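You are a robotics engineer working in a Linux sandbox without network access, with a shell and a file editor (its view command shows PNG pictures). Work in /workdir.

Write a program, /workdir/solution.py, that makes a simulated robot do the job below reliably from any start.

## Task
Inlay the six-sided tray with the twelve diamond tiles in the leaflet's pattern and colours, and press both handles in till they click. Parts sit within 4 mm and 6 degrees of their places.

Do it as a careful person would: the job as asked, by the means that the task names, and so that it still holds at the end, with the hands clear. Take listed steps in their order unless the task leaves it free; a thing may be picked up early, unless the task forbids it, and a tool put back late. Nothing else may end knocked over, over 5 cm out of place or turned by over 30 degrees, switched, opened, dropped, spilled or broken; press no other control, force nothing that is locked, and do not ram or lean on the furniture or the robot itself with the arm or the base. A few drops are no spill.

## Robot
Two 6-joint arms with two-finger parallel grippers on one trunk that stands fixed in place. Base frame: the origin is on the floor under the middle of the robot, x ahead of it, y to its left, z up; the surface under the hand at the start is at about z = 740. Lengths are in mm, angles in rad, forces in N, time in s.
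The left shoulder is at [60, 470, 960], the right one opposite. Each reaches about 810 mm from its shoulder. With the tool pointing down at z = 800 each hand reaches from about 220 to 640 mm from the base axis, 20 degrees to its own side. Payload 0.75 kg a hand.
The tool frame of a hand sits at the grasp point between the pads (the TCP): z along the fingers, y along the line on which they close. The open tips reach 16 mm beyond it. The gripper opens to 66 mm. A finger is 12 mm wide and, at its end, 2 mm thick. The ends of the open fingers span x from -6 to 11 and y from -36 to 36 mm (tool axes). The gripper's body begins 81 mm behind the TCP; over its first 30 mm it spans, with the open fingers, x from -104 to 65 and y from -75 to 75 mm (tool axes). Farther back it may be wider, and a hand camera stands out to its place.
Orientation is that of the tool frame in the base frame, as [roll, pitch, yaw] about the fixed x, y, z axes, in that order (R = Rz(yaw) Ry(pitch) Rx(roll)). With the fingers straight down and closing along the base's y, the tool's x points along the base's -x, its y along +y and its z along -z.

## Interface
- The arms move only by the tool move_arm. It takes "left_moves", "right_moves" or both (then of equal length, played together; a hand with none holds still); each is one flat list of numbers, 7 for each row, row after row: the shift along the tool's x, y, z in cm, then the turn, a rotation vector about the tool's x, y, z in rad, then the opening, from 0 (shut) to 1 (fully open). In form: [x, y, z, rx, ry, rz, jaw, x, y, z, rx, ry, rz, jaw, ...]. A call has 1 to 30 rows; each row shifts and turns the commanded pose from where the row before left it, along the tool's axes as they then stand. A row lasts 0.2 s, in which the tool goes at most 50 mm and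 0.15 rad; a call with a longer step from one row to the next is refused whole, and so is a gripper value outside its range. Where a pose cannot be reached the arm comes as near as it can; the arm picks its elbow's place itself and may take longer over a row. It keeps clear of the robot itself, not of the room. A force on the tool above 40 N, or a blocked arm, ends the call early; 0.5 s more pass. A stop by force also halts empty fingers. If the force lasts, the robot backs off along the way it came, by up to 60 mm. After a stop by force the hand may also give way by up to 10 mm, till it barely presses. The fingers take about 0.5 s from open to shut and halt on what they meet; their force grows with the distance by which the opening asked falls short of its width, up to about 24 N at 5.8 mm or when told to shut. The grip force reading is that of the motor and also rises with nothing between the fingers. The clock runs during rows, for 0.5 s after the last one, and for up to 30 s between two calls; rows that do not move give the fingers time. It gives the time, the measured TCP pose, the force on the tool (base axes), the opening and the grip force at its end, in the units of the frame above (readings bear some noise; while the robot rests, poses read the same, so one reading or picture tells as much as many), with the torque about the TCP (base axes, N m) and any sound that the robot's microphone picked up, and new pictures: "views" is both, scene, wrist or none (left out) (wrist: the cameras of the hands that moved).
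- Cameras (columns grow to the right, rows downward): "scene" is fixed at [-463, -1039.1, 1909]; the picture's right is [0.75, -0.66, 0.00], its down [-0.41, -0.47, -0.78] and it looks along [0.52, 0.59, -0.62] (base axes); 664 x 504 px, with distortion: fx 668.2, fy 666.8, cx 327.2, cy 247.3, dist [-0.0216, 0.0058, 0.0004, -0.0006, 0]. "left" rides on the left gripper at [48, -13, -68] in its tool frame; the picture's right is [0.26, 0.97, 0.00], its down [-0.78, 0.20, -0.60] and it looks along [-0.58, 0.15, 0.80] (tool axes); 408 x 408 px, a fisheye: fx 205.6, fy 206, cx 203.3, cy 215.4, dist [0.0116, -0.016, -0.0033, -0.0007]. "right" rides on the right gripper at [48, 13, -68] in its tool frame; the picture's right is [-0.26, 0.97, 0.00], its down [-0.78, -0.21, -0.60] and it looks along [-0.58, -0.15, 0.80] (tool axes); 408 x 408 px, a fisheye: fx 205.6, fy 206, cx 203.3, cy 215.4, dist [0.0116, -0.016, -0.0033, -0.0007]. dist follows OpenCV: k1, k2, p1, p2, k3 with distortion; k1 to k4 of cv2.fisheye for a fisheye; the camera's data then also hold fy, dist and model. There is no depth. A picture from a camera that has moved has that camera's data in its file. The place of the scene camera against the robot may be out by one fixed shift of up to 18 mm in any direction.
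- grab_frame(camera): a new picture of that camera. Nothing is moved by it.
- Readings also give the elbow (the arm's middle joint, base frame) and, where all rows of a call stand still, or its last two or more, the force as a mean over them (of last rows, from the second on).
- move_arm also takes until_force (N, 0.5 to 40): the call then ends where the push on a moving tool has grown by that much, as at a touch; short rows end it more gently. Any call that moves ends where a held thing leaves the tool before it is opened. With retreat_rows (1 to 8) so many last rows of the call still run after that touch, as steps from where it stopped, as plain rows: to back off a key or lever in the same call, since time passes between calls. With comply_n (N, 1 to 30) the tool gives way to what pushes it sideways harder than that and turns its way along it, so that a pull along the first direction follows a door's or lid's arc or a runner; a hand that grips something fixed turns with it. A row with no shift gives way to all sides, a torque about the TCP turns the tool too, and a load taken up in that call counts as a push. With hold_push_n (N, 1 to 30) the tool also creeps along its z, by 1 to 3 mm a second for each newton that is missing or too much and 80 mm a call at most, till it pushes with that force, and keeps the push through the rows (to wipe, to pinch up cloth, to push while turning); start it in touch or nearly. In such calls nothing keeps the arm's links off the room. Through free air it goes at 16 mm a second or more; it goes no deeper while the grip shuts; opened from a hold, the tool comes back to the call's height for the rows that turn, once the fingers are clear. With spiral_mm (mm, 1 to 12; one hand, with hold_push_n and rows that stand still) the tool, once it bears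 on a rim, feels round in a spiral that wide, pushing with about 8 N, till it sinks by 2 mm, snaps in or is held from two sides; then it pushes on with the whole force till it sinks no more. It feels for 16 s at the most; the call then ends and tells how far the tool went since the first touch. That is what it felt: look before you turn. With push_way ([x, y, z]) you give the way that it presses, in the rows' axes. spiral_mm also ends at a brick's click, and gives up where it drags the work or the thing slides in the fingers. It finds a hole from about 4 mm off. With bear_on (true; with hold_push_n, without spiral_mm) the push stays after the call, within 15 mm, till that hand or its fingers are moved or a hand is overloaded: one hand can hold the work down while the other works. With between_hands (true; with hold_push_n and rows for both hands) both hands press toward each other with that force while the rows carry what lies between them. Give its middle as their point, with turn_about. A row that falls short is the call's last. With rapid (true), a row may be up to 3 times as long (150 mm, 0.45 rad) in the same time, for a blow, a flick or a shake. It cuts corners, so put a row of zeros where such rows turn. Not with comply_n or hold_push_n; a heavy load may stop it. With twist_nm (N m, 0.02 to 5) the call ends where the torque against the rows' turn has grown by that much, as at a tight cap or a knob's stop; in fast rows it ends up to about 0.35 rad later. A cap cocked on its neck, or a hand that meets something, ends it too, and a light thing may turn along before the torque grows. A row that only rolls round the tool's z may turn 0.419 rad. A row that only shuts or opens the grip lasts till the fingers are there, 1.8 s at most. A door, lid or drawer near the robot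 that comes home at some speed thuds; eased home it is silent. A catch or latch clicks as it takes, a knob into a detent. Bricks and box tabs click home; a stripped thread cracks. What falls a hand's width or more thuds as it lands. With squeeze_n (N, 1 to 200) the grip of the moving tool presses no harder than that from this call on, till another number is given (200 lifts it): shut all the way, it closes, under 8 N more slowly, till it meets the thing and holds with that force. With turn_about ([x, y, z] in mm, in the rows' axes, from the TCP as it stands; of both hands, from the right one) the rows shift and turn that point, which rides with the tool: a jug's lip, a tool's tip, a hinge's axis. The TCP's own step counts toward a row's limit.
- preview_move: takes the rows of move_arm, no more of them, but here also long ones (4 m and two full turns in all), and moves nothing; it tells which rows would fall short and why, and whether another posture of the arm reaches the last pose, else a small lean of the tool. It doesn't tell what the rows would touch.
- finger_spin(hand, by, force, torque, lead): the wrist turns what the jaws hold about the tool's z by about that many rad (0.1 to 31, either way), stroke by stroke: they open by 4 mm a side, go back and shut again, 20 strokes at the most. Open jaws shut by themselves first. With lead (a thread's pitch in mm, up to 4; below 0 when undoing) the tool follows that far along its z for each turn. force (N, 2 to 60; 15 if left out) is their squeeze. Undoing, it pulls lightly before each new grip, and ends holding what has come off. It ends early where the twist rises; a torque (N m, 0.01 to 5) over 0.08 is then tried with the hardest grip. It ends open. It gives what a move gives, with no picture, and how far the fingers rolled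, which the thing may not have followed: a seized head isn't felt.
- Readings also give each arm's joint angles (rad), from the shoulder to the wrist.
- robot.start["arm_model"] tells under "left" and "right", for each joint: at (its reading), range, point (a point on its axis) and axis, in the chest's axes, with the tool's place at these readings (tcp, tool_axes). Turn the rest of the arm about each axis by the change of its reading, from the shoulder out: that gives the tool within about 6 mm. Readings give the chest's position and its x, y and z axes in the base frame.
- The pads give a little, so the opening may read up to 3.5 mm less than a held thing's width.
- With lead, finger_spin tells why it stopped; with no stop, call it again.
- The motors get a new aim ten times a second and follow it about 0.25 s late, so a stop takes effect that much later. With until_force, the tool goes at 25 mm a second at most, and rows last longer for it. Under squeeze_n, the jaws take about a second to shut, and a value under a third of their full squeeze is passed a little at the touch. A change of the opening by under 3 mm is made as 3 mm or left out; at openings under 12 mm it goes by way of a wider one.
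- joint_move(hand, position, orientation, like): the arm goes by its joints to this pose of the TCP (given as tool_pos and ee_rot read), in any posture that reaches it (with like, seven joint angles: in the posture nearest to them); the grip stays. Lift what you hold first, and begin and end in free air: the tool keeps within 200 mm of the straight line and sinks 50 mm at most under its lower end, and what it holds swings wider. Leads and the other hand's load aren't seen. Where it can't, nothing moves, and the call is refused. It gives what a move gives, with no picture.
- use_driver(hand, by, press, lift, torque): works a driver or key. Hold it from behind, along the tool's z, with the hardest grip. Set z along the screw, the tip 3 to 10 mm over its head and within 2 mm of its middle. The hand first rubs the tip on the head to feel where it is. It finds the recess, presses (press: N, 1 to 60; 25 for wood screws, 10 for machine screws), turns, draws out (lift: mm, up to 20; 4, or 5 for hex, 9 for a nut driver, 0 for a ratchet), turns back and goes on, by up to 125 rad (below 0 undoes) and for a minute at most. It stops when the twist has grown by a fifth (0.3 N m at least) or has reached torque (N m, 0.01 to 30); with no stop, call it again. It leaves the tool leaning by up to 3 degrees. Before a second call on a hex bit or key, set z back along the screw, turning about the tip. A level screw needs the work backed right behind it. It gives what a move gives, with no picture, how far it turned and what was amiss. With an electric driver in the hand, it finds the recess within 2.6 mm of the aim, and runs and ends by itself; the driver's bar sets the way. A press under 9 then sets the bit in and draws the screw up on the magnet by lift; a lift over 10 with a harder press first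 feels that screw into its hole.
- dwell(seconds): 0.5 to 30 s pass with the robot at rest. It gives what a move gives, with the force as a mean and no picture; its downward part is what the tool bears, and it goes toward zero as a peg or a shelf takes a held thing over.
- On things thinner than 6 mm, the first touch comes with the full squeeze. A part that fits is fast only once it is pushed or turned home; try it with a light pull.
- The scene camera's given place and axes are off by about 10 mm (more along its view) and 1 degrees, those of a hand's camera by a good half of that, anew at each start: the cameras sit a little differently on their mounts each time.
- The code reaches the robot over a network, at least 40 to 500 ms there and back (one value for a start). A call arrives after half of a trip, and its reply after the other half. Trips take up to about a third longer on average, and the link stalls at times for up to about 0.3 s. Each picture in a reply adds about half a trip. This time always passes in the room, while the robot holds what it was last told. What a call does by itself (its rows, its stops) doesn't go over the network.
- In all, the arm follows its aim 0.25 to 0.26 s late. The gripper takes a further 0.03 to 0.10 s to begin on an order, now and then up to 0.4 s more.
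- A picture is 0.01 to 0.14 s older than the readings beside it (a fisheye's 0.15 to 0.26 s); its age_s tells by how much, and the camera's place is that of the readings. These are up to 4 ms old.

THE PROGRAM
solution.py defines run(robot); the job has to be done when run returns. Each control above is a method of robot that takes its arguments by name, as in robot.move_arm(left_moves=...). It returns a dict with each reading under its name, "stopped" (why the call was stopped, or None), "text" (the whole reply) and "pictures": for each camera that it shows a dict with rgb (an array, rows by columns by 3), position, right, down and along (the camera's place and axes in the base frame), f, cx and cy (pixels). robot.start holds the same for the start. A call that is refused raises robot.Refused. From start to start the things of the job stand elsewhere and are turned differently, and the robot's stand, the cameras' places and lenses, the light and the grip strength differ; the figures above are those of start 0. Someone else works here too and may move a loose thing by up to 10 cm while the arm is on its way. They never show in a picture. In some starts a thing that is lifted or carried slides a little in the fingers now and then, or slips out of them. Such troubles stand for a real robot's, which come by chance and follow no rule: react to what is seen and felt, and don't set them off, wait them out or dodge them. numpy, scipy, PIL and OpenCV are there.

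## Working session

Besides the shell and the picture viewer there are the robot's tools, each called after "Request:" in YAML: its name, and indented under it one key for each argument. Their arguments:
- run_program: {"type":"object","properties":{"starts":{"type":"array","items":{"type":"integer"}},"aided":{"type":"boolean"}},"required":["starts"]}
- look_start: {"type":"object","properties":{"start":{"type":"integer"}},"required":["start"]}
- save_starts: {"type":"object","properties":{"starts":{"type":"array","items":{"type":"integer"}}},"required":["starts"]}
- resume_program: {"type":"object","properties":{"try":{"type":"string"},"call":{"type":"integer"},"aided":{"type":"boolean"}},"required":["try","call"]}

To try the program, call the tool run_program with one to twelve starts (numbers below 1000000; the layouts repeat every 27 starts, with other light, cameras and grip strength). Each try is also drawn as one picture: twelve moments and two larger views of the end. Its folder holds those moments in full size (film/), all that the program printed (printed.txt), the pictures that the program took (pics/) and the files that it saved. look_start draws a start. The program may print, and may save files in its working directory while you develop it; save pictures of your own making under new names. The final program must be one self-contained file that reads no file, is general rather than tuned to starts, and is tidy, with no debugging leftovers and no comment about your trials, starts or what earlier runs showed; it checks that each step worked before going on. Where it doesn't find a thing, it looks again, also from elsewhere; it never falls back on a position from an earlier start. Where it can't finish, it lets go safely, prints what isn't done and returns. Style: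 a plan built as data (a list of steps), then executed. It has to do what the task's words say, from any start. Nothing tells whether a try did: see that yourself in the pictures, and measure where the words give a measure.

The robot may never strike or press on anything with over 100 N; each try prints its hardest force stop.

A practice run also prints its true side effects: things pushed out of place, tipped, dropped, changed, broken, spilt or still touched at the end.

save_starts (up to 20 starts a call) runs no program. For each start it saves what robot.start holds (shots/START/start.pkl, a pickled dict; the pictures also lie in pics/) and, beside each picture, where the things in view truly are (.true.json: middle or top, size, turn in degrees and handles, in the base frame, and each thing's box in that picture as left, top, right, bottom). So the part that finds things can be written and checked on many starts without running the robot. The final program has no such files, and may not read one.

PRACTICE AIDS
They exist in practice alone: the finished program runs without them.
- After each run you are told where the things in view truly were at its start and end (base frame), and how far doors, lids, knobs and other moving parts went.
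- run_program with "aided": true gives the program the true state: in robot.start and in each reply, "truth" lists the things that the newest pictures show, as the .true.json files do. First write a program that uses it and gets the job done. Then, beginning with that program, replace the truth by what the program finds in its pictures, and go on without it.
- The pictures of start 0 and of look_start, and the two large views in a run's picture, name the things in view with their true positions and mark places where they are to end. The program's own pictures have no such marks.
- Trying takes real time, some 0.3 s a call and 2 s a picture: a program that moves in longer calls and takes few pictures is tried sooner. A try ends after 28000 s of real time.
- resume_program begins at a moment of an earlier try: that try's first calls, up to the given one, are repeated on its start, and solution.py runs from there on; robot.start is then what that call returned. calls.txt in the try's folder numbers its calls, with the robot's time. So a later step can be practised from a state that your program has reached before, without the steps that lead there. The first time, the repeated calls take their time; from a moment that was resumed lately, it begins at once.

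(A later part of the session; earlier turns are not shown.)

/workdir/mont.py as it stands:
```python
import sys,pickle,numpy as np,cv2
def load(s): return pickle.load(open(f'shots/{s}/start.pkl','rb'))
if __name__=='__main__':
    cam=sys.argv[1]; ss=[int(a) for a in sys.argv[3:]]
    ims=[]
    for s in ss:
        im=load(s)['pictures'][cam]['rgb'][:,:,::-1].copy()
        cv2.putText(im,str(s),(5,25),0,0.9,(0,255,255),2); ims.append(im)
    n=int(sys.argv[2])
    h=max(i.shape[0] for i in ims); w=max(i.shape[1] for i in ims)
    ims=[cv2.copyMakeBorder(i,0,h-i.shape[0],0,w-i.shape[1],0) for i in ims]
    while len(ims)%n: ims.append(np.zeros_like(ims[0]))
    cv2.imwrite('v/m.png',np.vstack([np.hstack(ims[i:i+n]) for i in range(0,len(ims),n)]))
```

```bash
cd /workdir; cat > tr.py <<'E'
import json,glob,pickle
def truth(s):
    best=[]
    for c in ['scene','left','right']:
        t=json.load(open(f'shots/{s}/pics/000_{c}.true.json'))['things']
        for x in t:
            if not any(y['name']==x['name'] and y['centre']==x['centre'] for y in best): best.append(x)
    return best
if __name__=='__main__':
  for s in range(30):
    T=truth(s)
    print('start',s,len(T),end=' ')
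    for x in T:
        if 'tile' not in x['name']: print(x['name'].split()[-1],[int(v) for v in x['centre']],int(x['yaw']),x['tilt'],[int(v) for v in x['foot_top_z']],end=' | ')
    print()
    print('    ',' '.join(f"{x['name'][0]}({x['centre'][0]:.0f},{x['centre'][1]:.0f},{x['centre'][2]:.0f};{x['yaw']:.0f}{'/T%d'%x['tilt'] if x['tilt'] else ''})" for x in T if 'tile' in x['name']))
E
python3 tr.py; python3 - <<'E'
from mont import *
for s in range(30):
    d=load(s); p=d['pictures']['scene']; print(s,p['position'],p['rgb'].shape,p['f'],d['pictures']['left']['f'],d['pictures']['left']['rgb'].shape, d['arm_model']['left']['point'][1],d['chest position'])
ims=[]
for s,(x,y) in [(8,(85,0)),(10,(80,0)),(4,(80,0)),(14,(110,0))]:
    im=load(s)['pictures']['scene']['rgb'][y:y+200,x:x+290,::-1]
    ims.append(cv2.resize(im,None,fx=3.4,fy=3.4,interpolation=cv2.INTER_CUBIC))
cv2.imwrite('v/m.png',np.vstack([np.hstack(ims[:2]),np.hstack(ims[2:])]))
E
```

```text
start 0 16 handle [698, 417, 762] -156 91 [754, 769] | handle [714, -334, 753] 0 60 [736, 771] | tray [545, 25, 765] -90 0 [755, 775] | board [525, 25, 753] -90 0 [740, 767] | 
     c(373,282,761;-39) c(622,-187,761;108) c(498,377,761;-88) c(498,-327,761;-93) g(488,-207,761;-95) g(576,257,761;-88) g(601,-372,761;160) g(378,438,761;-128) b(586,377,761;-88) b(394,-186,761;77) b(488,257,761;-86) b(381,-381,761;27)
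start 1 16 handle [741, 282, 762] 125 91 [754, 769] | handle [708, -195, 762] -155 91 [754, 769] | board [575, 25, 753] -90 0 [740, 767] | tray [595, 25, 765] -90 0 [755, 775] | 
     c(411,244,761;55) c(626,-207,761;-95) c(548,377,761;-88) c(548,-327,761;-93) g(538,-207,761;-95) g(626,257,761;-88) g(636,-327,761;-93) g(460,377,761;-86) b(636,377,761;-88) b(418,-55,761;86) b(538,257,761;-86) b(441,-339,761;-10)
start 2 16 handle [687, 334, 747] 177 91 [739, 754] | handle [604, -241, 762] -17 91 [754, 769] | tray [495, -25, 765] -90 0 [755, 775] | board [475, -25, 753] -90 0 [740, 767] | 
     c(333,234,761;-159) c(526,-257,761;-95) c(448,327,761;-88) c(448,-377,761;-93) g(438,-257,761;-95) g(595,200,761;78) g(539,-459,760;-95/T19) g(334,379,761;-37) b(536,327,761;-88) b(328,-225,761;-90) b(438,207,761;-86) b(342,-428,761;13)
start 3 16 handle [710, 405, 781] 0 0 [758, 803] | handle [756, -218, 758] 2 79 [747, 769] | board [575, 75, 753] -90 0 [740, 767] | tray [595, 75, 765] -90 0 [755, 775] | 
     c(418,305,761;123) c(626,-157,761;-95) c(548,427,761;-88) c(544,-300,761;80) g(551,-131,761;90) g(626,307,761;-88) g(622,-307,761;90) g(460,427,761;-86) b(636,427,761;-88) b(435,-144,761;83) b(538,307,761;-86) b(460,-277,761;-95)
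start 4 16 handle [676, 395, 770] 48 86 [751, 788] | handle [695, -459, 747] -87 91 [739, 754] | board [575, 25, 753] -90 0 [740, 767] | tray [595, 25, 765] -90 0 [755, 775] | 
     c(450,257,761;-86) c(632,-190,761;88) c(548,377,761;-88) c(548,-327,761;-93) g(538,-207,761;-95) g(626,257,761;-88) g(636,-327,761;-93) g(453,416,761;-98) b(636,377,761;-88) b(450,-207,761;-93) b(540,245,761;85) b(448,-417,756;-19/T26)
start 5 16 handle [731, 289, 747] -179 91 [739, 754] | handle [692, -285, 762] -139 91 [754, 769] | tray [545, -25, 765] -90 0 [755, 775] | board [525, -25, 753] -90 0 [740, 767] | 
     c(378,234,761;169) c(583,-227,761;80) c(498,327,761;-88) c(498,-377,761;-93) g(488,-257,761;-95) g(576,207,761;-88) g(604,-435,761;153) g(362,378,761;-109) b(586,327,761;-88) b(400,-257,761;-93) b(488,207,761;-86) b(394,-392,761;-46)
start 6 16 handle [711, 374, 747] -12 91 [739, 754] | handle [619, -269, 762] -78 91 [754, 769] | tray [495, -25, 765] -90 0 [755, 775] | board [475, -25, 753] -90 0 [740, 767] | 
     c(323,179,761;96) c(415,-364,761;3) c(455,353,761;-104) c(456,-461,760;-94/T18) g(438,-257,761;-95) g(526,207,761;-88) g(578,-460,759;124/T21) g(327,302,761;152) b(536,327,761;-88) b(328,-243,761;-140) b(438,207,761;-86) b(348,-464,758;-117/T18)
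start 7 16 handle [594, 388, 762] 151 91 [754, 769] | handle [616, -241, 754] -7 63 [735, 772] | tray [445, 125, 765] -90 0 [755, 775] | board [425, 125, 753] -90 0 [740, 767] | 
     c(300,357,761;-86) c(502,-91,761;16) c(398,477,761;-88) c(488,-310,759;161/T36) g(388,-107,761;-95) g(497,335,761;-54) g(479,-201,761;90) g(273,485,761;-106) b(530,565,757;3/T26) b(300,-107,761;-93) b(388,357,761;-86) b(315,-309,760;162/T39)
start 8 16 handle [680, 292, 762] 176 91 [754, 769] | handle [757, -264, 756] 3 128 [737, 776] | board [575, 75, 753] -90 0 [740, 767] | tray [595, 75, 765] -90 0 [755, 775] | 
     c(422,341,761;74) c(661,-122,761;162) c(548,427,761;-88) c(540,-275,761;83) g(538,-157,761;-95) g(626,307,761;-88) g(648,-246,761;-147) g(443,473,761;-52) b(656,498,761;87) b(434,-156,761;164) b(538,307,761;-86) b(430,-283,761;-121)
start 9 16 handle [621, 323, 762] -87 91 [754, 769] | handle [631, -300, 762] -40 91 [754, 769] | tray [495, 75, 765] -90 0 [755, 775] | board [475, 75, 753] -90 0 [740, 767] | 
     c(309,265,761;-69) c(540,-144,761;153) c(448,427,761;-88) c(448,-277,761;-93) g(438,-157,761;-95) g(526,307,761;-88) g(536,-277,761;-93) g(324,468,761;33) b(550,470,761;-25) b(350,-157,761;-93) b(438,307,761;-86) b(355,-326,761;-112)
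start 10 16 handle [654, 350, 755] -58 91 [739, 772] | handle [610, -355, 781] 0 0 [758, 803] | tray [495, -25, 765] -90 0 [755, 775] | board [475, -25, 753] -90 0 [740, 767] | 
     c(316,170,761;-81) c(526,-257,761;-95) c(448,327,761;-88) c(457,-419,761;-83) g(438,-257,761;-95) g(601,199,761;177) g(536,-377,761;-93) g(342,295,761;12) b(542,347,761;-85) b(340,-215,761;16) b(312,46,761;-80) b(326,-400,761;-155)
start 11 16 handle [680, 374, 747] -177 91 [739, 754] | handle [661, -283, 753] 0 60 [736, 771] | tray [495, 75, 765] -90 0 [755, 775] | board [475, 75, 753] -90 0 [740, 767] | 
     c(350,307,761;-86) c(547,-132,761;101) c(450,453,761;81) c(448,-277,761;-93) g(438,-157,761;-95) g(541,278,761;-102) g(527,-291,761;100) g(360,427,761;-86) b(559,462,761;-102) b(314,-156,761;-52) b(438,307,761;-86) b(332,-322,761;-70)
start 12 16 handle [656, 398, 756] 0 126 [737, 775] | handle [637, -209, 778] 3 0 [755, 800] | tray [495, 75, 765] -90 0 [755, 775] | board [475, 75, 753] -90 0 [740, 767] | 
     c(326,369,761;-71) c(526,-157,761;-95) c(455,469,761;-100) c(452,-342,761;88) g(438,-157,761;-95) g(526,307,761;-88) g(536,-277,761;-93) g(343,495,761;-155) b(549,423,761;116) b(309,-149,761;59) b(438,307,761;-86) b(363,-340,761;-76)
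start 13 16 handle [659, 374, 757] 0 72 [743, 770] | handle [713, -263, 747] 7 91 [739, 754] | tray [495, 75, 765] -90 0 [755, 775] | board [475, 75, 753] -90 0 [740, 767] | 
     c(350,307,761;-86) c(558,-193,761;-105) c(448,427,761;-88) c(448,-277,761;-93) g(438,-157,761;-95) g(541,336,761;-85) g(543,-357,761;97/T19) g(328,483,761;-114) b(560,489,761;89) b(350,-157,761;-93) b(438,307,761;-86) b(360,-277,761;-95)
start 14 16 handle [679, 383, 747] 176 91 [739, 754] | handle [658, -317, 758] 7 133 [737, 778] | tray [495, -25, 765] -90 0 [755, 775] | board [475, -25, 753] -90 0 [740, 767] | 
     c(307,197,761;-57) c(526,-257,761;-95) c(448,327,761;-88) c(448,-377,761;-93) g(438,-257,761;-95) g(526,207,761;-88) g(536,-377,761;-93) g(341,325,761;174) b(536,327,761;-88) b(350,-257,761;-93) b(438,207,761;-86) b(349,-464,758;38/T24)
start 15 16 handle [667, 372, 754] -3 64 [735, 772] | handle [645, -212, 758] -68 85 [735, 780] | tray [495, 75, 765] -90 0 [755, 775] | board [475, 75, 753] -90 0 [740, 767] | 
     c(350,307,761;-86) c(460,-371,755;-177/T22) c(441,465,761;-96) c(306,-180,761;118) g(438,-157,761;-95) g(526,290,761;109) g(580,-342,761;-27) g(330,421,761;84) b(534,500,761;-62) b(557,-172,761;-87) b(438,307,761;-86) b(330,-321,761;48)
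start 16 16 handle [677, 372, 747] 179 91 [739, 754] | handle [436, -367, 753] -91 60 [736, 771] | tray [495, 75, 765] -90 0 [755, 775] | board [475, 75, 753] -90 0 [740, 767] | 
     c(350,307,761;-86) c(561,-110,761;-173) c(448,427,761;-88) c(448,-277,761;-93) g(438,-157,761;-95) g(312,185,761;79) g(536,-277,761;-93) g(309,431,761;56) b(646,494,761;-138) b(350,-157,761;-93) b(447,305,761;169) b(360,-277,761;-95)
start 17 16 handle [691, 207, 747] 171 91 [739, 754] | handle [660, -370, 756] 8 128 [737, 776] | tray [495, -75, 765] -90 0 [755, 775] | board [475, -75, 753] -90 0 [740, 767] | 
     c(310,94,761;-79) c(526,-307,761;-95) c(448,277,761;-88) c(448,-427,761;-93) g(438,-307,761;-95) g(526,157,761;-88) g(536,-427,761;-93) g(318,219,761;-102) b(536,277,761;-88) b(326,-296,761;45) b(428,144,761;114) b(355,-491,761;77)
start 18 16 handle [657, 305, 756] 1 126 [737, 775] | handle [634, -404, 761] 69 89 [753, 770] | tray [495, -25, 765] -90 0 [755, 775] | board [475, -25, 753] -90 0 [740, 767] | 
     c(333,200,761;85) c(564,-235,761;-34) c(448,327,761;-88) c(448,-377,761;-93) g(438,-257,761;-95) g(536,161,761;175) g(536,-377,761;-93) g(315,392,761;88) b(536,327,761;-88) b(350,-257,761;-93) b(438,207,761;-86) b(360,-377,761;-95)
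start 19 16 handle [692, 329, 747] 180 91 [739, 754] | handle [524, -461, 756] -90 126 [737, 775] | tray [495, -25, 765] -90 0 [755, 775] | board [475, -25, 753] -90 0 [740, 767] | 
     c(334,207,761;169) c(526,-257,761;-95) c(448,327,761;-88) c(448,-377,761;-93) g(438,-257,761;-95) g(526,207,761;-88) g(536,-377,761;-93) g(353,404,761;107) b(547,372,761;125) b(350,-257,761;-93) b(438,207,761;-86) b(339,-400,761;-58)
start 20 16 handle [715, 317, 747] -10 91 [739, 754] | handle [610, -305, 781] 0 0 [758, 803] | tray [495, 25, 765] -90 0 [755, 775] | board [475, 25, 753] -90 0 [740, 767] | 
     c(350,257,761;-86) c(560,-173,761;-90) c(448,377,761;-88) c(448,-327,761;-93) g(438,-207,761;-95) g(522,421,761;94) g(576,-400,761;3) g(339,380,761;7) b(633,446,761;18) b(350,-207,761;-93) b(438,257,761;-86) b(333,-364,761;-100)
start 21 16 handle [660, 355, 781] 0 0 [758, 803] | handle [692, -391, 762] 94 91 [754, 769] | tray [545, 25, 765] -90 0 [755, 775] | board [525, 25, 753] -90 0 [740, 767] | 
     c(400,257,761;-86) c(620,-186,761;-125) c(488,428,761;-96) c(498,-327,761;-93) g(488,-207,761;-95) g(595,219,761;-168) g(586,-327,761;-93) g(385,422,761;-6) b(586,377,761;-88) b(370,-219,761;146) b(488,257,761;-86) b(368,-390,761;-125)
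start 22 16 handle [661, 380, 755] 6 123 [737, 774] | handle [609, -135, 762] -167 91 [754, 769] | tray [495, 75, 765] -90 0 [755, 775] | board [475, 75, 753] -90 0 [740, 767] | 
     c(350,307,761;-86) c(526,-157,761;-95) c(454,493,761;83) c(448,-277,761;-93) g(438,-157,761;-95) g(526,307,761;-88) g(522,-307,761;92) g(355,520,756;133/T18) b(600,508,760;-64/T21) b(350,-157,761;-93) b(438,307,761;-86) b(343,-286,761;93)
start 23 16 handle [649, 227, 757] 63 77 [735, 780] | handle [623, -420, 762] -59 91 [754, 769] | tray [495, -25, 765] -90 0 [755, 775] | board [475, -25, 753] -90 0 [740, 767] | 
     c(350,207,761;-86) c(526,-257,761;-95) c(506,355,761;140) c(662,-309,757;137/T19) g(438,-257,761;-95) g(526,207,761;-88) g(536,-377,761;-93) g(360,327,761;-86) b(634,401,761;104) b(325,-254,761;122) b(438,207,761;-86) b(446,-412,761;-78)
start 24 16 handle [710, 305, 781] 0 0 [758, 803] | handle [727, -416, 762] -64 91 [754, 769] | tray [595, -25, 765] -90 0 [755, 775] | board [575, -25, 753] -90 0 [740, 767] | 
     c(409,155,761;-99) c(626,-257,761;-95) c(548,327,761;-88) c(548,-377,761;-93) g(538,-257,761;-95) g(626,207,761;-88) g(636,-377,761;-93) g(455,410,760;-102/T18) b(636,327,761;-88) b(428,-234,761;-114) b(538,207,761;-86) b(439,-418,761;-41)
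start 25 16 handle [687, 343, 753] 52 60 [736, 771] | handle [692, -510, 753] -31 60 [736, 771] | board [525, -75, 753] -90 0 [740, 767] | tray [545, -75, 765] -90 0 [755, 775] | 
     c(368,178,761;-39) c(643,-281,761;-28) c(366,2,761;98) c(475,-489,761;10) g(483,-364,761;-90) g(500,313,761;-67) g(595,-493,761;-108) g(374,346,761;74) b(586,142,761;102) b(358,-281,761;-71) b(479,140,761;-107) b(366,-434,761;66)
start 26 16 handle [664, 335, 754] 6 63 [735, 773] | handle [646, -407, 758] 56 85 [735, 781] | tray [495, -25, 765] -90 0 [755, 775] | board [475, -25, 753] -90 0 [740, 767] | 
     c(350,207,761;-86) c(526,-257,761;-95) c(448,327,761;-88) c(448,-377,761;-93) g(438,-257,761;-95) g(526,207,761;-88) g(548,-389,761;71) g(360,327,761;-86) b(536,327,761;-88) b(329,-298,761;-68) b(436,188,761;109) b(338,-421,761;162)
start 27 16 handle [698, 417, 762] -156 91 [754, 769] | handle [714, -334, 753] 0 60 [736, 771] | tray [545, 25, 765] -90 0 [755, 775] | board [525, 25, 753] -90 0 [740, 767] | 
     c(373,282,761;-39) c(622,-187,761;108) c(498,377,761;-88) c(498,-327,761;-93) g(488,-207,761;-95) g(576,257,761;-88) g(601,-372,761;160) g(378,438,761;-128) b(586,377,761;-88) b(394,-186,761;77) b(488,257,761;-86) b(381,-381,761;27)
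start 28 16 handle [741, 281, 762] 125 91 [754, 769] | handle [708, -196, 762] -155 91 [754, 769] | board [575, 25, 753] -90 0 [740, 767] | tray [595, 25, 765] -90 0 [755, 775] | 
     c(411,244,761;55) c(626,-207,761;-95) c(548,377,761;-88) c(548,-327,761;-93) g(538,-207,761;-95) g(626,257,761;-88) g(636,-327,761;-93) g(460,377,761;-86) b(636,377,761;-88) b(418,-55,761;86) b(538,257,761;-86) b(441,-339,761;-10)
start 29 16 handle [687, 334, 747] 177 91 [739, 754] | handle [604, -241, 762] -17 91 [754, 769] | tray [495, -25, 765] -90 0 [755, 775] | board [475, -25, 753] -90 0 [740, 767] | 
     c(333,234,761;-159) c(526,-257,761;-95) c(448,327,761;-88) c(448,-377,761;-93) g(438,-257,761;-95) g(595,200,761;77) g(539,-459,760;-95/T19) g(334,379,761;-37) b(536,327,761;-88) b(328,-225,761;-90) b(438,207,761;-86) b(342,-428,761;13)
0 [ -463.  -1039.1  1909. ] (504, 664, 3) 668.2 205.6 (408, 408, 3) [60.0, 470.0, 0.0] [0.1, 0.1, 959.9]
1 [ 335.3  225.  1793.9] (504, 664, 3) 442.7 205.6 (408, 408, 3) [60.0, 470.0, 0.0] [-0.0, -0.0, 959.9]
2 [ 241.5  154.6 1847.1] (504, 664, 3) 431.9 205.6 (408, 408, 3) [60.0, 470.0, 0.0] [-0.0, -0.0, 959.8]
3 [ 269.9  104.4 1935.5] (504, 664, 3) 539.0 205.6 (408, 408, 3) [60.0, 470.0, 0.0] [0.0, -0.1, 959.9]
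4 [ 317.5   89.7 1887.9] (504, 664, 3) 542.2 205.6 (408, 408, 3) [60.0, 470.0, 0.0] [0.2, -0.2, 960.1]
5 [ 303.9 -119.8 1863.9] (504, 664, 3) 540.1 205.6 (408, 408, 3) [60.0, 470.0, 0.0] [0.1, -0.0, 960.2]
6 [ 129.3   33.4 1876. ] (504, 664, 3) 549.8 205.6 (408, 408, 3) [60.0, 470.0, 0.0] [-0.1, -0.1, 959.9]
7 [ 198.6  297.3 1862.9] (504, 664, 3) 473.7 205.6 (408, 408, 3) [60.0, 470.0, 0.0] [-0.1, -0.0, 960.2]
8 [ 299.6  149.2 1878.2] (504, 664, 3) 637.9 205.6 (408, 408, 3) [60.0, 470.0, 0.0] [0.1, -0.0, 960.2]
9 [ 199.2  343.  1849.7] (504, 664, 3) 456.3 205.6 (408, 408, 3) [60.0, 470.0, 0.0] [0.0, 0.1, 960.0]
10 [  92.8  114.7 1812.1] (504, 664, 3) 507.3 205.6 (408, 408, 3) [60.0, 470.0, 0.0] [-0.0, -0.1, 959.9]
11 [ 234.7   68.6 1855.2] (504, 664, 3) 530.2 205.6 (408, 408, 3) [60.0, 470.0, 0.0] [-0.0, -0.0, 960.0]
12 [  95.   328.4 2151.6] (504, 664, 3) 646.1 205.6 (408, 408, 3) [60.0, 470.0, 0.0] [0.1, 0.1, 959.9]
13 [ 249.9  313.8 1825.4] (504, 664, 3) 409.6 205.6 (408, 408, 3) [60.0, 470.0, 0.0] [0.2, 0.1, 960.0]
14 [  84.8   20.1 1858. ] (504, 664, 3) 548.0 205.6 (408, 408, 3) [60.0, 470.0, 0.0] [-0.2, 0.0, 960.1]
15 [ 118.7  294.2 1847.8] (504, 664, 3) 481.0 205.6 (408, 408, 3) [60.0, 470.0, 0.0] [-0.1, 0.1, 959.8]
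16 [ 234.9  339.6 1814.8] (504, 664, 3) 457.8 205.6 (408, 408, 3) [60.0, 470.0, 0.0] [0.0, -0.1, 960.2]
17 [ 175.3  173.9 1765. ] (504, 664, 3) 491.0 205.6 (408, 408, 3) [60.0, 470.0, 0.0] [-0.1, -0.2, 960.0]
18 [ 162.8  141.4 1879.5] (504, 664, 3) 510.5 205.6 (408, 408, 3) [60.0, 470.0, 0.0] [-0.0, -0.1, 959.9]
19 [ 325.7  329.3 1799.4] (504, 664, 3) 415.8 205.6 (408, 408, 3) [60.0, 470.0, 0.0] [-0.1, 0.1, 960.1]
20 [ 218.6  -20.8 1850.5] (504, 664, 3) 514.7 205.6 (408, 408, 3) [60.0, 470.0, 0.0] [0.0, -0.2, 960.0]
21 [ 267.1  134.4 1894. ] (504, 664, 3) 510.5 205.6 (408, 408, 3) [60.0, 470.0, 0.0] [0.1, -0.2, 960.1]
22 [ 257.9  -84.9 1830.3] (504, 664, 3) 491.2 205.6 (408, 408, 3) [60.0, 470.0, 0.0] [-0.1, 0.0, 959.9]
23 [ 159.3  316.2 1833. ] (504, 664, 3) 514.7 205.6 (408, 408, 3) [60.0, 470.0, 0.0] [0.2, 0.0, 960.0]
24 [ 318.2  193.  1889.1] (504, 664, 3) 467.6 205.6 (408, 408, 3) [60.0, 470.0, 0.0] [-0.1, -0.0, 960.0]
25 [ 254.2  160.  1888.8] (504, 664, 3) 442.0 205.6 (408, 408, 3) [60.0, 470.0, 0.0] [-0.1, -0.1, 960.0]
26 [ 201.1   75.5 1870.2] (504, 664, 3) 508.1 205.6 (408, 408, 3) [60.0, 470.0, 0.0] [0.2, -0.0, 960.1]
27 [ 287.9  147.8 1870.9] (504, 664, 3) 449.9 205.6 (408, 408, 3) [60.0, 470.0, 0.0] [0.0, 0.0, 960.0]
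28 [ 147.5  228.1 2116.1] (504, 664, 3) 659.3 205.6 (408, 408, 3) [60.0, 470.0, 0.0] [0.1, -0.0, 960.0]
29 [ 259.8  127.1 1855.4] (504, 664, 3) 429.9 205.6 (408, 408, 3) [60.0, 470.0, 0.0] [-0.0, 0.0, 960.0]
```

View /workdir/v/m.png

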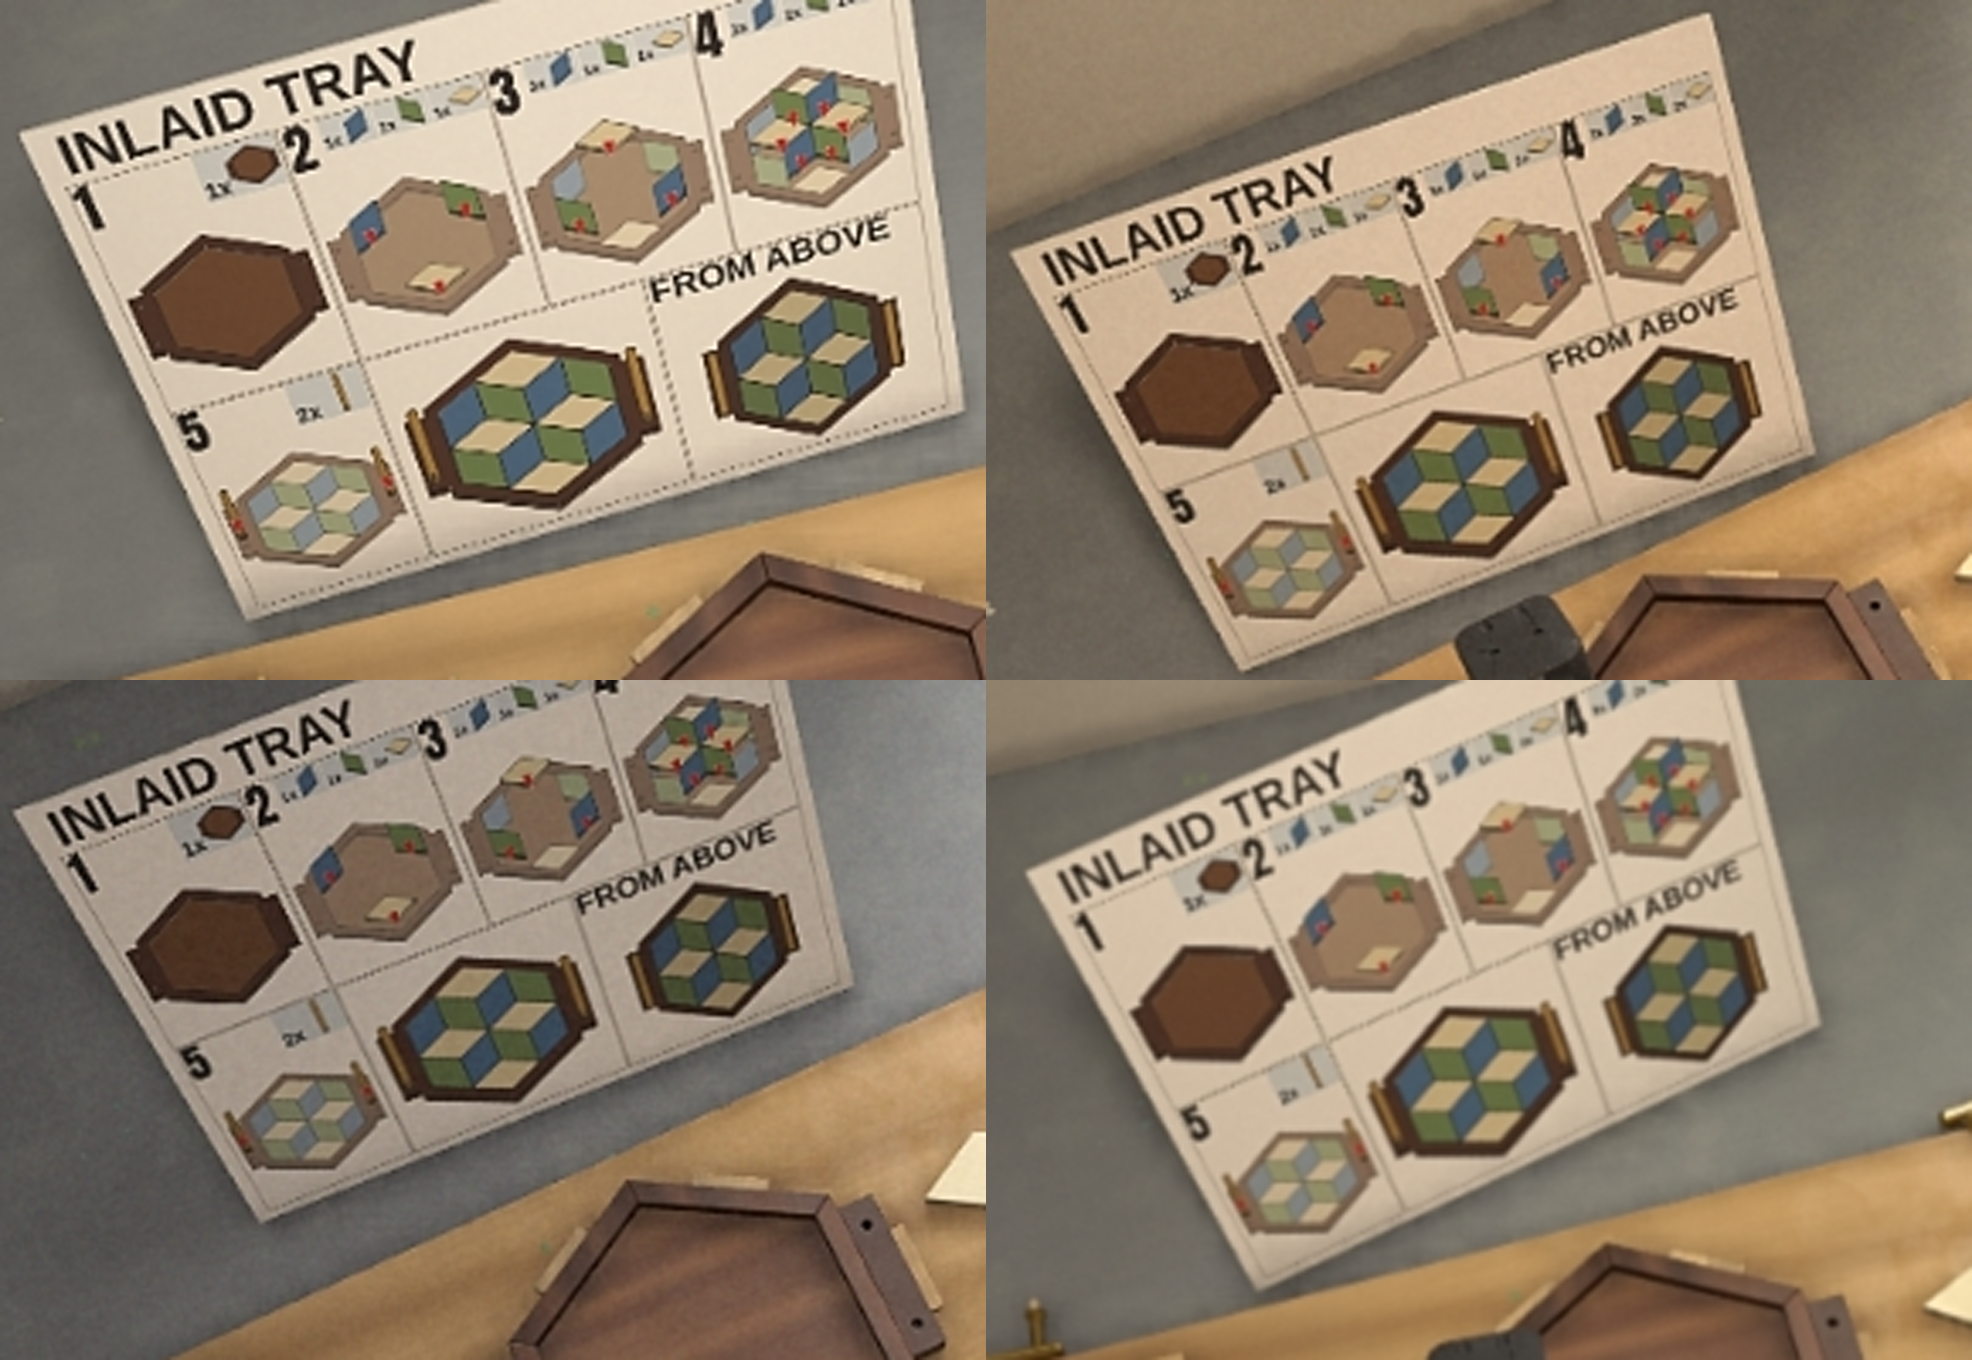

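```bash
cd /workdir; python3 - <<'E'
from mont import *
ims=[]
for s,c in [(1,'left'),(7,'left'),(12,'right'),(6,'left')]:
    im=load(s)['pictures'][c]['rgb'][:,:,::-1]
    ims.append(cv2.resize(im,None,fx=2,fy=2,interpolation=cv2.INTER_CUBIC))
cv2.imwrite('v/m.png',np.vstack([np.hstack(ims[:2]),np.hstack(ims[2:])]))
for s in range(30):
    d=load(s)
    p=d['pictures']['left'];q=d['pictures']['right']
    print(s,p['cx'],p['cy'],p['fy'],p['dist'],q['cx'],q['cy'],q['dist'],d['left_tool_pos'],d['right_tool_pos'])
E
```

```text
0 203.3 215.4 206.0 [ 0.0116 -0.016  -0.0033 -0.0007] 203.3 215.4 [ 0.0116 -0.016  -0.0033 -0.0007] [277.3, 82.2, 1083.9] [366.8, -200.5, 1032.7]
1 203.3 215.4 206.0 [ 0.0116 -0.016  -0.0033 -0.0007] 203.3 215.4 [ 0.0116 -0.016  -0.0033 -0.0007] [387.9, 154.8, 965.0] [431.8, -257.2, 989.5]
2 203.3 215.4 206.0 [ 0.0116 -0.016  -0.0033 -0.0007] 203.3 215.4 [ 0.0116 -0.016  -0.0033 -0.0007] [280.8, 69.7, 1051.9] [391.4, -304.1, 1079.1]
3 203.3 215.4 206.0 [ 0.0116 -0.016  -0.0033 -0.0007] 203.3 215.4 [ 0.0116 -0.016  -0.0033 -0.0007] [374.7, 185.1, 1006.0] [327.9, -713.8, 1007.0]
4 203.3 215.4 206.0 [ 0.0116 -0.016  -0.0033 -0.0007] 203.3 215.4 [ 0.0116 -0.016  -0.0033 -0.0007] [394.6, 135.0, 965.1] [358.6, -214.3, 1049.0]
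5 203.3 215.4 206.0 [ 0.0116 -0.016  -0.0033 -0.0007] 203.3 215.4 [ 0.0116 -0.016  -0.0033 -0.0007] [348.2, 53.2, 992.1] [309.4, -171.5, 1062.5]
6 203.3 215.4 206.0 [ 0.0116 -0.016  -0.0033 -0.0007] 203.3 215.4 [ 0.0116 -0.016  -0.0033 -0.0007] [350.9, 35.0, 963.9] [352.0, -225.3, 1044.3]
7 203.3 215.4 206.0 [ 0.0116 -0.016  -0.0033 -0.0007] 203.3 215.4 [ 0.0116 -0.016  -0.0033 -0.0007] [313.0, 165.0, 1045.4] [341.8, -82.3, 1009.3]
8 203.3 215.4 206.0 [ 0.0116 -0.016  -0.0033 -0.0007] 203.3 215.4 [ 0.0116 -0.016  -0.0033 -0.0007] [327.9, 132.5, 1031.5] [320.8, -148.9, 1059.7]
9 203.3 215.4 206.0 [ 0.0116 -0.016  -0.0033 -0.0007] 203.3 215.4 [ 0.0116 -0.016  -0.0033 -0.0007] [316.6, 157.6, 1035.7] [328.0, -130.2, 1055.8]
10 203.3 215.4 206.0 [ 0.0116 -0.016  -0.0033 -0.0007] 203.3 215.4 [ 0.0116 -0.016  -0.0033 -0.0007] [340.8, 93.5, 1015.7] [391.9, -301.8, 994.4]
11 203.3 215.4 206.0 [ 0.0116 -0.016  -0.0033 -0.0007] 203.3 215.4 [ 0.0116 -0.016  -0.0033 -0.0007] [309.1, 173.3, 1082.7] [328.3, -129.8, 1026.8]
12 203.3 215.4 206.0 [ 0.0116 -0.016  -0.0033 -0.0007] 203.3 215.4 [ 0.0116 -0.016  -0.0033 -0.0007] [369.4, 196.2, 1035.0] [336.2, -106.8, 1035.2]
13 203.3 215.4 206.0 [ 0.0116 -0.016  -0.0033 -0.0007] 203.3 215.4 [ 0.0116 -0.016  -0.0033 -0.0007] [261.8, 124.2, 1092.3] [369.0, -195.0, 1020.6]
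14 203.3 215.4 206.0 [ 0.0116 -0.016  -0.0033 -0.0007] 203.3 215.4 [ 0.0116 -0.016  -0.0033 -0.0007] [284.3, 53.5, 1055.7] [391.6, -256.8, 1061.8]
15 203.3 215.4 206.0 [ 0.0116 -0.016  -0.0033 -0.0007] 203.3 215.4 [ 0.0116 -0.016  -0.0033 -0.0007] [317.5, 157.2, 1041.3] [263.2, -120.4, 1076.1]
16 203.3 215.4 206.0 [ 0.0116 -0.016  -0.0033 -0.0007] 203.3 215.4 [ 0.0116 -0.016  -0.0033 -0.0007] [330.3, 126.2, 1038.1] [333.4, -114.4, 1018.4]
17 203.3 215.4 206.0 [ 0.0116 -0.016  -0.0033 -0.0007] 203.3 215.4 [ 0.0116 -0.016  -0.0033 -0.0007] [351.7, 6.3, 962.7] [396.9, -394.5, 1033.6]
18 203.3 215.4 206.0 [ 0.0116 -0.016  -0.0033 -0.0007] 203.3 215.4 [ 0.0116 -0.016  -0.0033 -0.0007] [340.1, 96.4, 1040.4] [393.2, -255.7, 1001.2]
19 203.3 215.4 206.0 [ 0.0116 -0.016  -0.0033 -0.0007] 203.3 215.4 [ 0.0116 -0.016  -0.0033 -0.0007] [335.5, 111.2, 1027.4] [425.0, -337.4, 1030.0]
20 203.3 215.4 206.0 [ 0.0116 -0.016  -0.0033 -0.0007] 203.3 215.4 [ 0.0116 -0.016  -0.0033 -0.0007] [271.8, 99.5, 1060.9] [357.2, -215.1, 1007.5]
21 203.3 215.4 206.0 [ 0.0116 -0.016  -0.0033 -0.0007] 203.3 215.4 [ 0.0116 -0.016  -0.0033 -0.0007] [401.0, 113.2, 963.6] [325.1, -139.1, 1026.8]
22 203.3 215.4 206.0 [ 0.0116 -0.016  -0.0033 -0.0007] 203.3 215.4 [ 0.0116 -0.016  -0.0033 -0.0007] [311.3, 168.7, 1079.5] [269.8, -104.5, 1056.5]
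23 203.3 215.4 206.0 [ 0.0116 -0.016  -0.0033 -0.0007] 203.3 215.4 [ 0.0116 -0.016  -0.0033 -0.0007] [343.0, 84.7, 1034.9] [333.1, -253.0, 1097.3]
24 203.3 215.4 206.0 [ 0.0116 -0.016  -0.0033 -0.0007] 203.3 215.4 [ 0.0116 -0.016  -0.0033 -0.0007] [279.4, 74.7, 1069.4] [405.8, -320.8, 1015.2]
25 203.3 215.4 206.0 [ 0.0116 -0.016  -0.0033 -0.0007] 203.3 215.4 [ 0.0116 -0.016  -0.0033 -0.0007] [287.7, 30.2, 1033.4] [404.8, -380.6, 1020.7]
26 203.3 215.4 206.0 [ 0.0116 -0.016  -0.0033 -0.0007] 203.3 215.4 [ 0.0116 -0.016  -0.0033 -0.0007] [285.9, 42.4, 1051.0] [341.3, -241.7, 1066.0]
27 203.3 215.4 206.0 [ 0.0116 -0.016  -0.0033 -0.0007] 203.3 215.4 [ 0.0116 -0.016  -0.0033 -0.0007] [323.9, 141.6, 1027.3] [263.0, -120.8, 1090.9]
28 203.3 215.4 206.0 [ 0.0116 -0.016  -0.0033 -0.0007] 203.3 215.4 [ 0.0116 -0.016  -0.0033 -0.0007] [376.1, 182.6, 1000.8] [383.2, -163.1, 965.2]
29 203.3 215.4 206.0 [ 0.0116 -0.016  -0.0033 -0.0007] 203.3 215.4 [ 0.0116 -0.016  -0.0033 -0.0007] [347.7, 59.5, 989.7] [305.6, -177.7, 1071.0]
```

View /workdir/v/m.png

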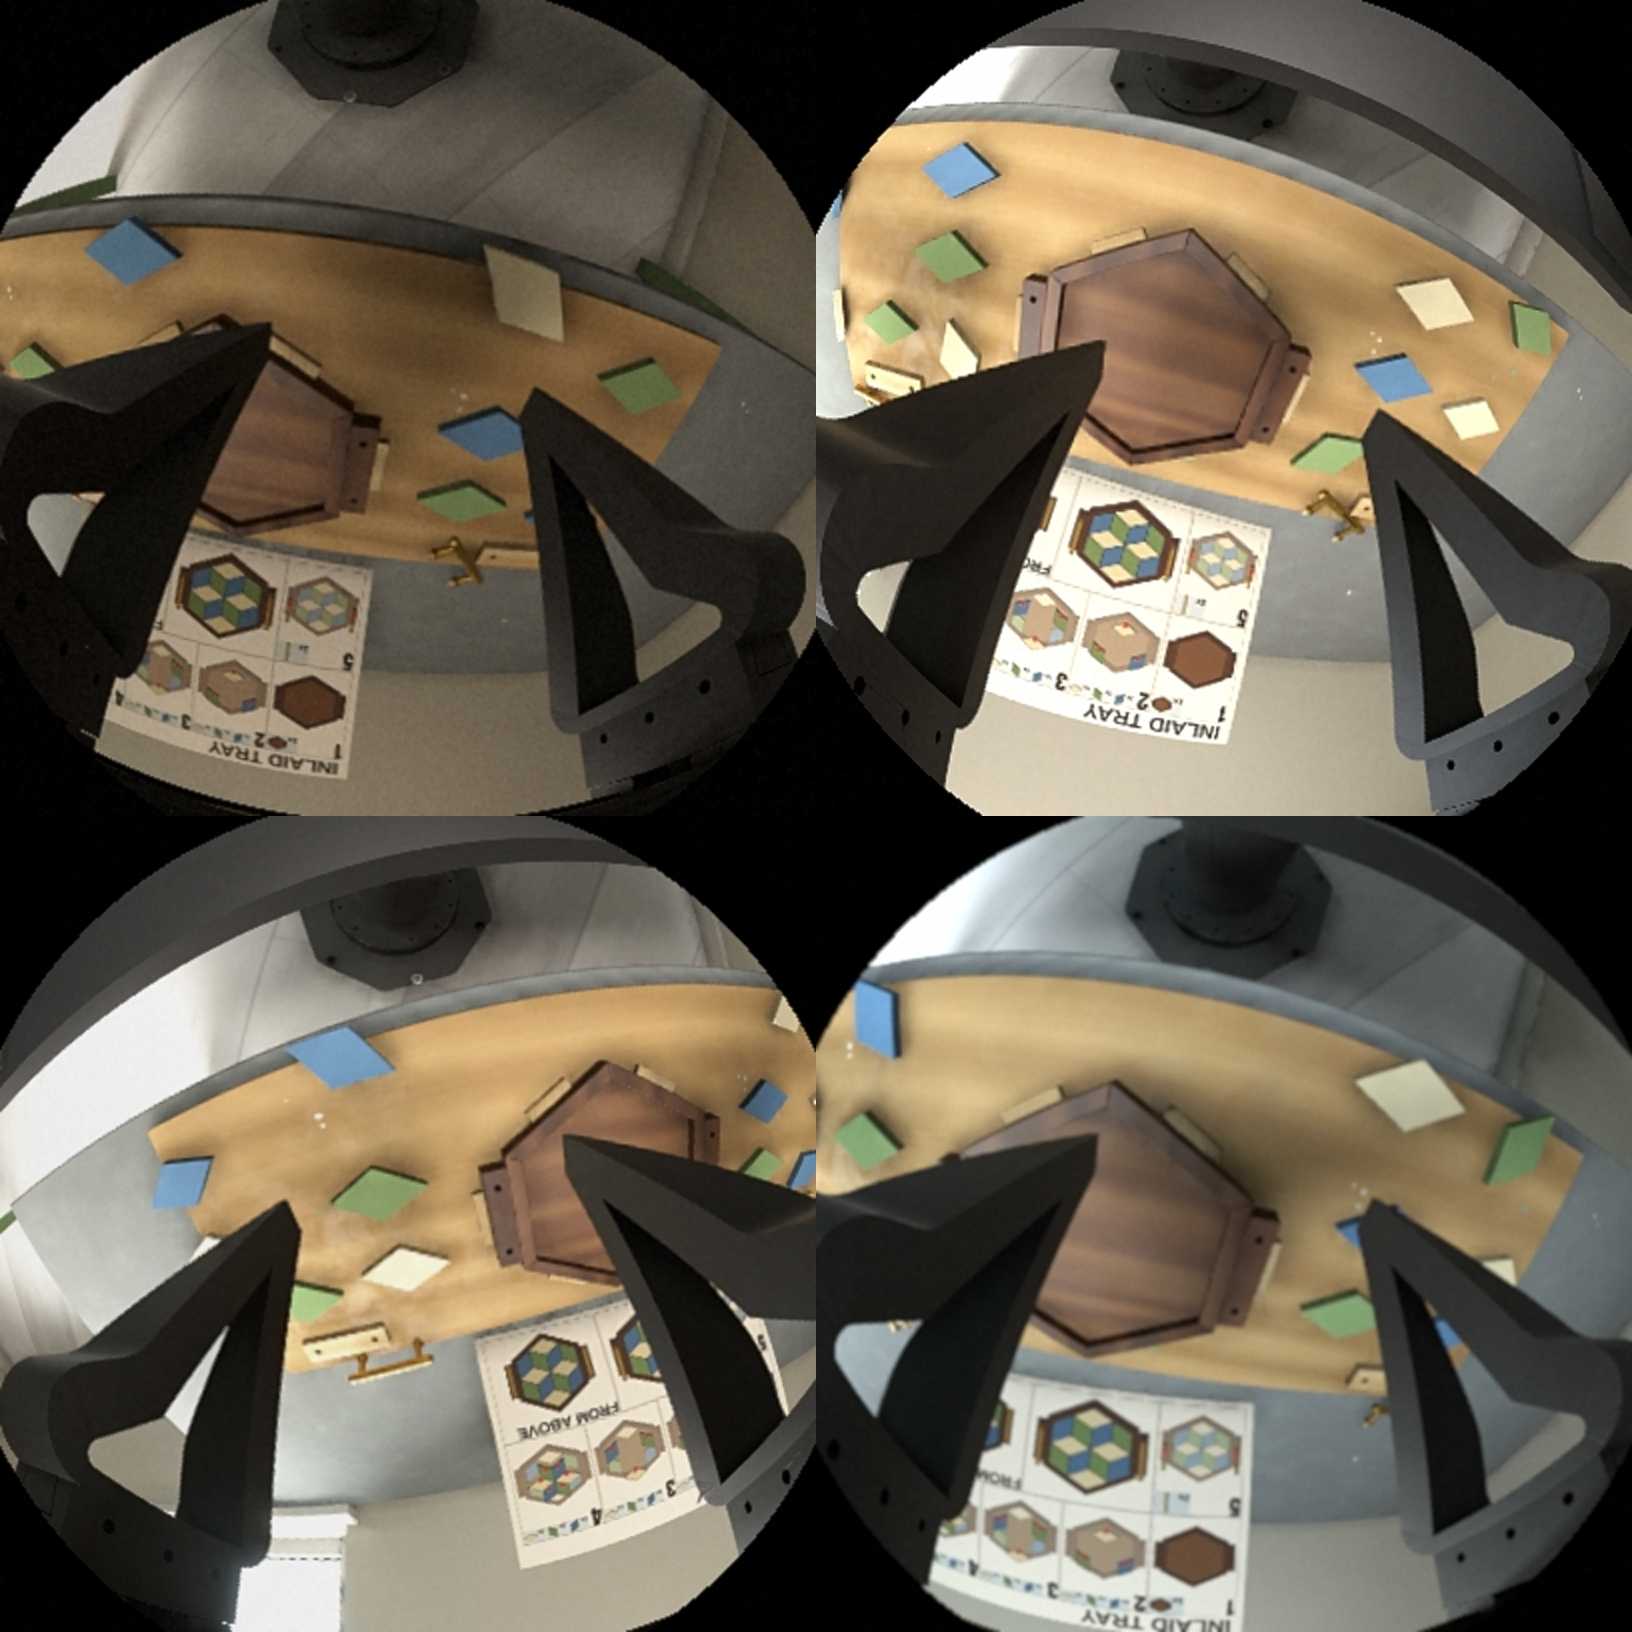

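```bash
cd /workdir; cat > lib.py <<'E'
import numpy as np, pickle, os
from scipy.spatial.transform import Rotation as Rot
def rv(v): return Rot.from_rotvec(v).as_matrix()
def logR(R): return Rot.from_matrix(R).as_rotvec()
def rpy(a): return Rot.from_euler('xyz',a).as_matrix()
def Rz(a): return rv([0,0,a])
def Ry(a): return rv([0,a,0])
DOWN=np.diag([-1.,1,-1])
def tool(head,tilt,roll=0):
    return Rz(np.radians(head))@Ry(-np.radians(tilt))@DOWN@Rz(np.radians(roll))
class Rec:
    def __init__(s,robot):
        s.r=robot; s.log=[('start',{},robot.start)]; s.last=robot.start
        s.cmd={h:s.pose(h) for h in('left','right')}; s.jaw={'left':1.,'right':1.}
    def pose(s,h): return np.array(s.last[h+'_tool_pos'],float),rpy(s.last[h+'_ee_rot'])
    def call(s,name,**k):
        o=getattr(s.r,name)(**k); s.log.append((name,k,o))
        if 'left_tool_pos' in o: s.last=o
        return o
    def rows(s,h,p,R,jaw=None,step=40,rstep=0.12,frm=None,n=None):
        p0,R0=frm or s.cmd[h]; jaw=s.jaw[h] if jaw is None else jaw
        w=logR(R0.T@R); n=n or max(1,int(np.ceil(max(np.linalg.norm(p-p0)/step,np.linalg.norm(w)/rstep))))
        out=[]; Rc=R0
        for i in range(n):
            out+=list(Rc.T@(p-p0)/n/10)+list(w/n)+[jaw]; Rc=Rc@rv(w/n)
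        return [float(x) for x in out]
    def go(s,h,p,R,jaw=None,step=40,frm=None,n=None,hold=0,**k):
        p=np.array(p,float); rows=s.rows(h,p,R,jaw,step,frm=frm,n=n)
        if jaw is not None: s.jaw[h]=jaw
        rows+=[0,0,0,0,0,0,s.jaw[h]]*hold
        o=s.call('move_arm',**{h+'_moves':rows},**k); s.cmd[h]=(p,R)
        q,Q=s.pose(h); print(h,'t',o['clock'],'err',np.round(q-p,1),np.round(np.degrees(logR(Q@R.T)),1),'F',o[h+'_wrist_force'],'w',o[h+'_width'],o['stopped'])
        return o
    def save(s,n='log.pkl'): pickle.dump(s.log,open(n,'wb'))
E
cat > solution.py <<'E'
import sys,os
sys.path.insert(0,'/workdir')
def run(robot):
    print(os.getcwd(), os.listdir('.'), [a for a in dir(robot) if a[0]!='_'])
    from lib import Rec,tool,np
    r=Rec(robot)
    T=robot.start['truth']; print(type(T), T if not isinstance(T,list) else T[0])
    h='left'
    o=r.go(h,[480,100,900],tool(-40,10),views='wrist'); print(o['text']); print(o.keys())
    for i in range(3): r.go(h,*r.cmd[h])
    for i in range(6): r.go(h,r.cmd[h][0]+[1,0,0],r.cmd[h][1])
    for i in range(6): r.go(h,r.cmd[h][0]+[0,0,1],r.cmd[h][1])
    for i in range(6): r.go(h,r.cmd[h][0]+[0,1,0],r.cmd[h][1])
    for i in range(6): r.go(h,r.cmd[h][0]+[0,0,-1],r.cmd[h][1])
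    r.go(h,[495,75,830],tool(-40,10),views='wrist')
    r.go(h,[495,75,800],tool(-60,20),views='wrist')
    r.go(h,[495,200,800],tool(0,0),views='wrist')
    r.go(h,[495,200,800],tool(0,40),views='wrist')
    r.go(h,[448,427,800],tool(-60,0),views='wrist')
    r.go(h,[621,323,820],tool(0,20),views='wrist')
    r.go(h,[621,323,800],tool(-90,0),views='wrist')
    r.go(h,[610,405,820],tool(0,20),jaw=0.5,hold=3,views='wrist')
    r.go(h,[448,427,900],tool(0,0),jaw=0,hold=3,views='both')
    o=r.call('preview_move',left_moves=r.rows(h,np.array([680,25,790.]),tool(-40,50),n=1)); print(o)
    o=r.call('grab_frame',camera='scene'); print(o.keys(),o['text'])
    r.save()
E
```

```text
(no output)
```

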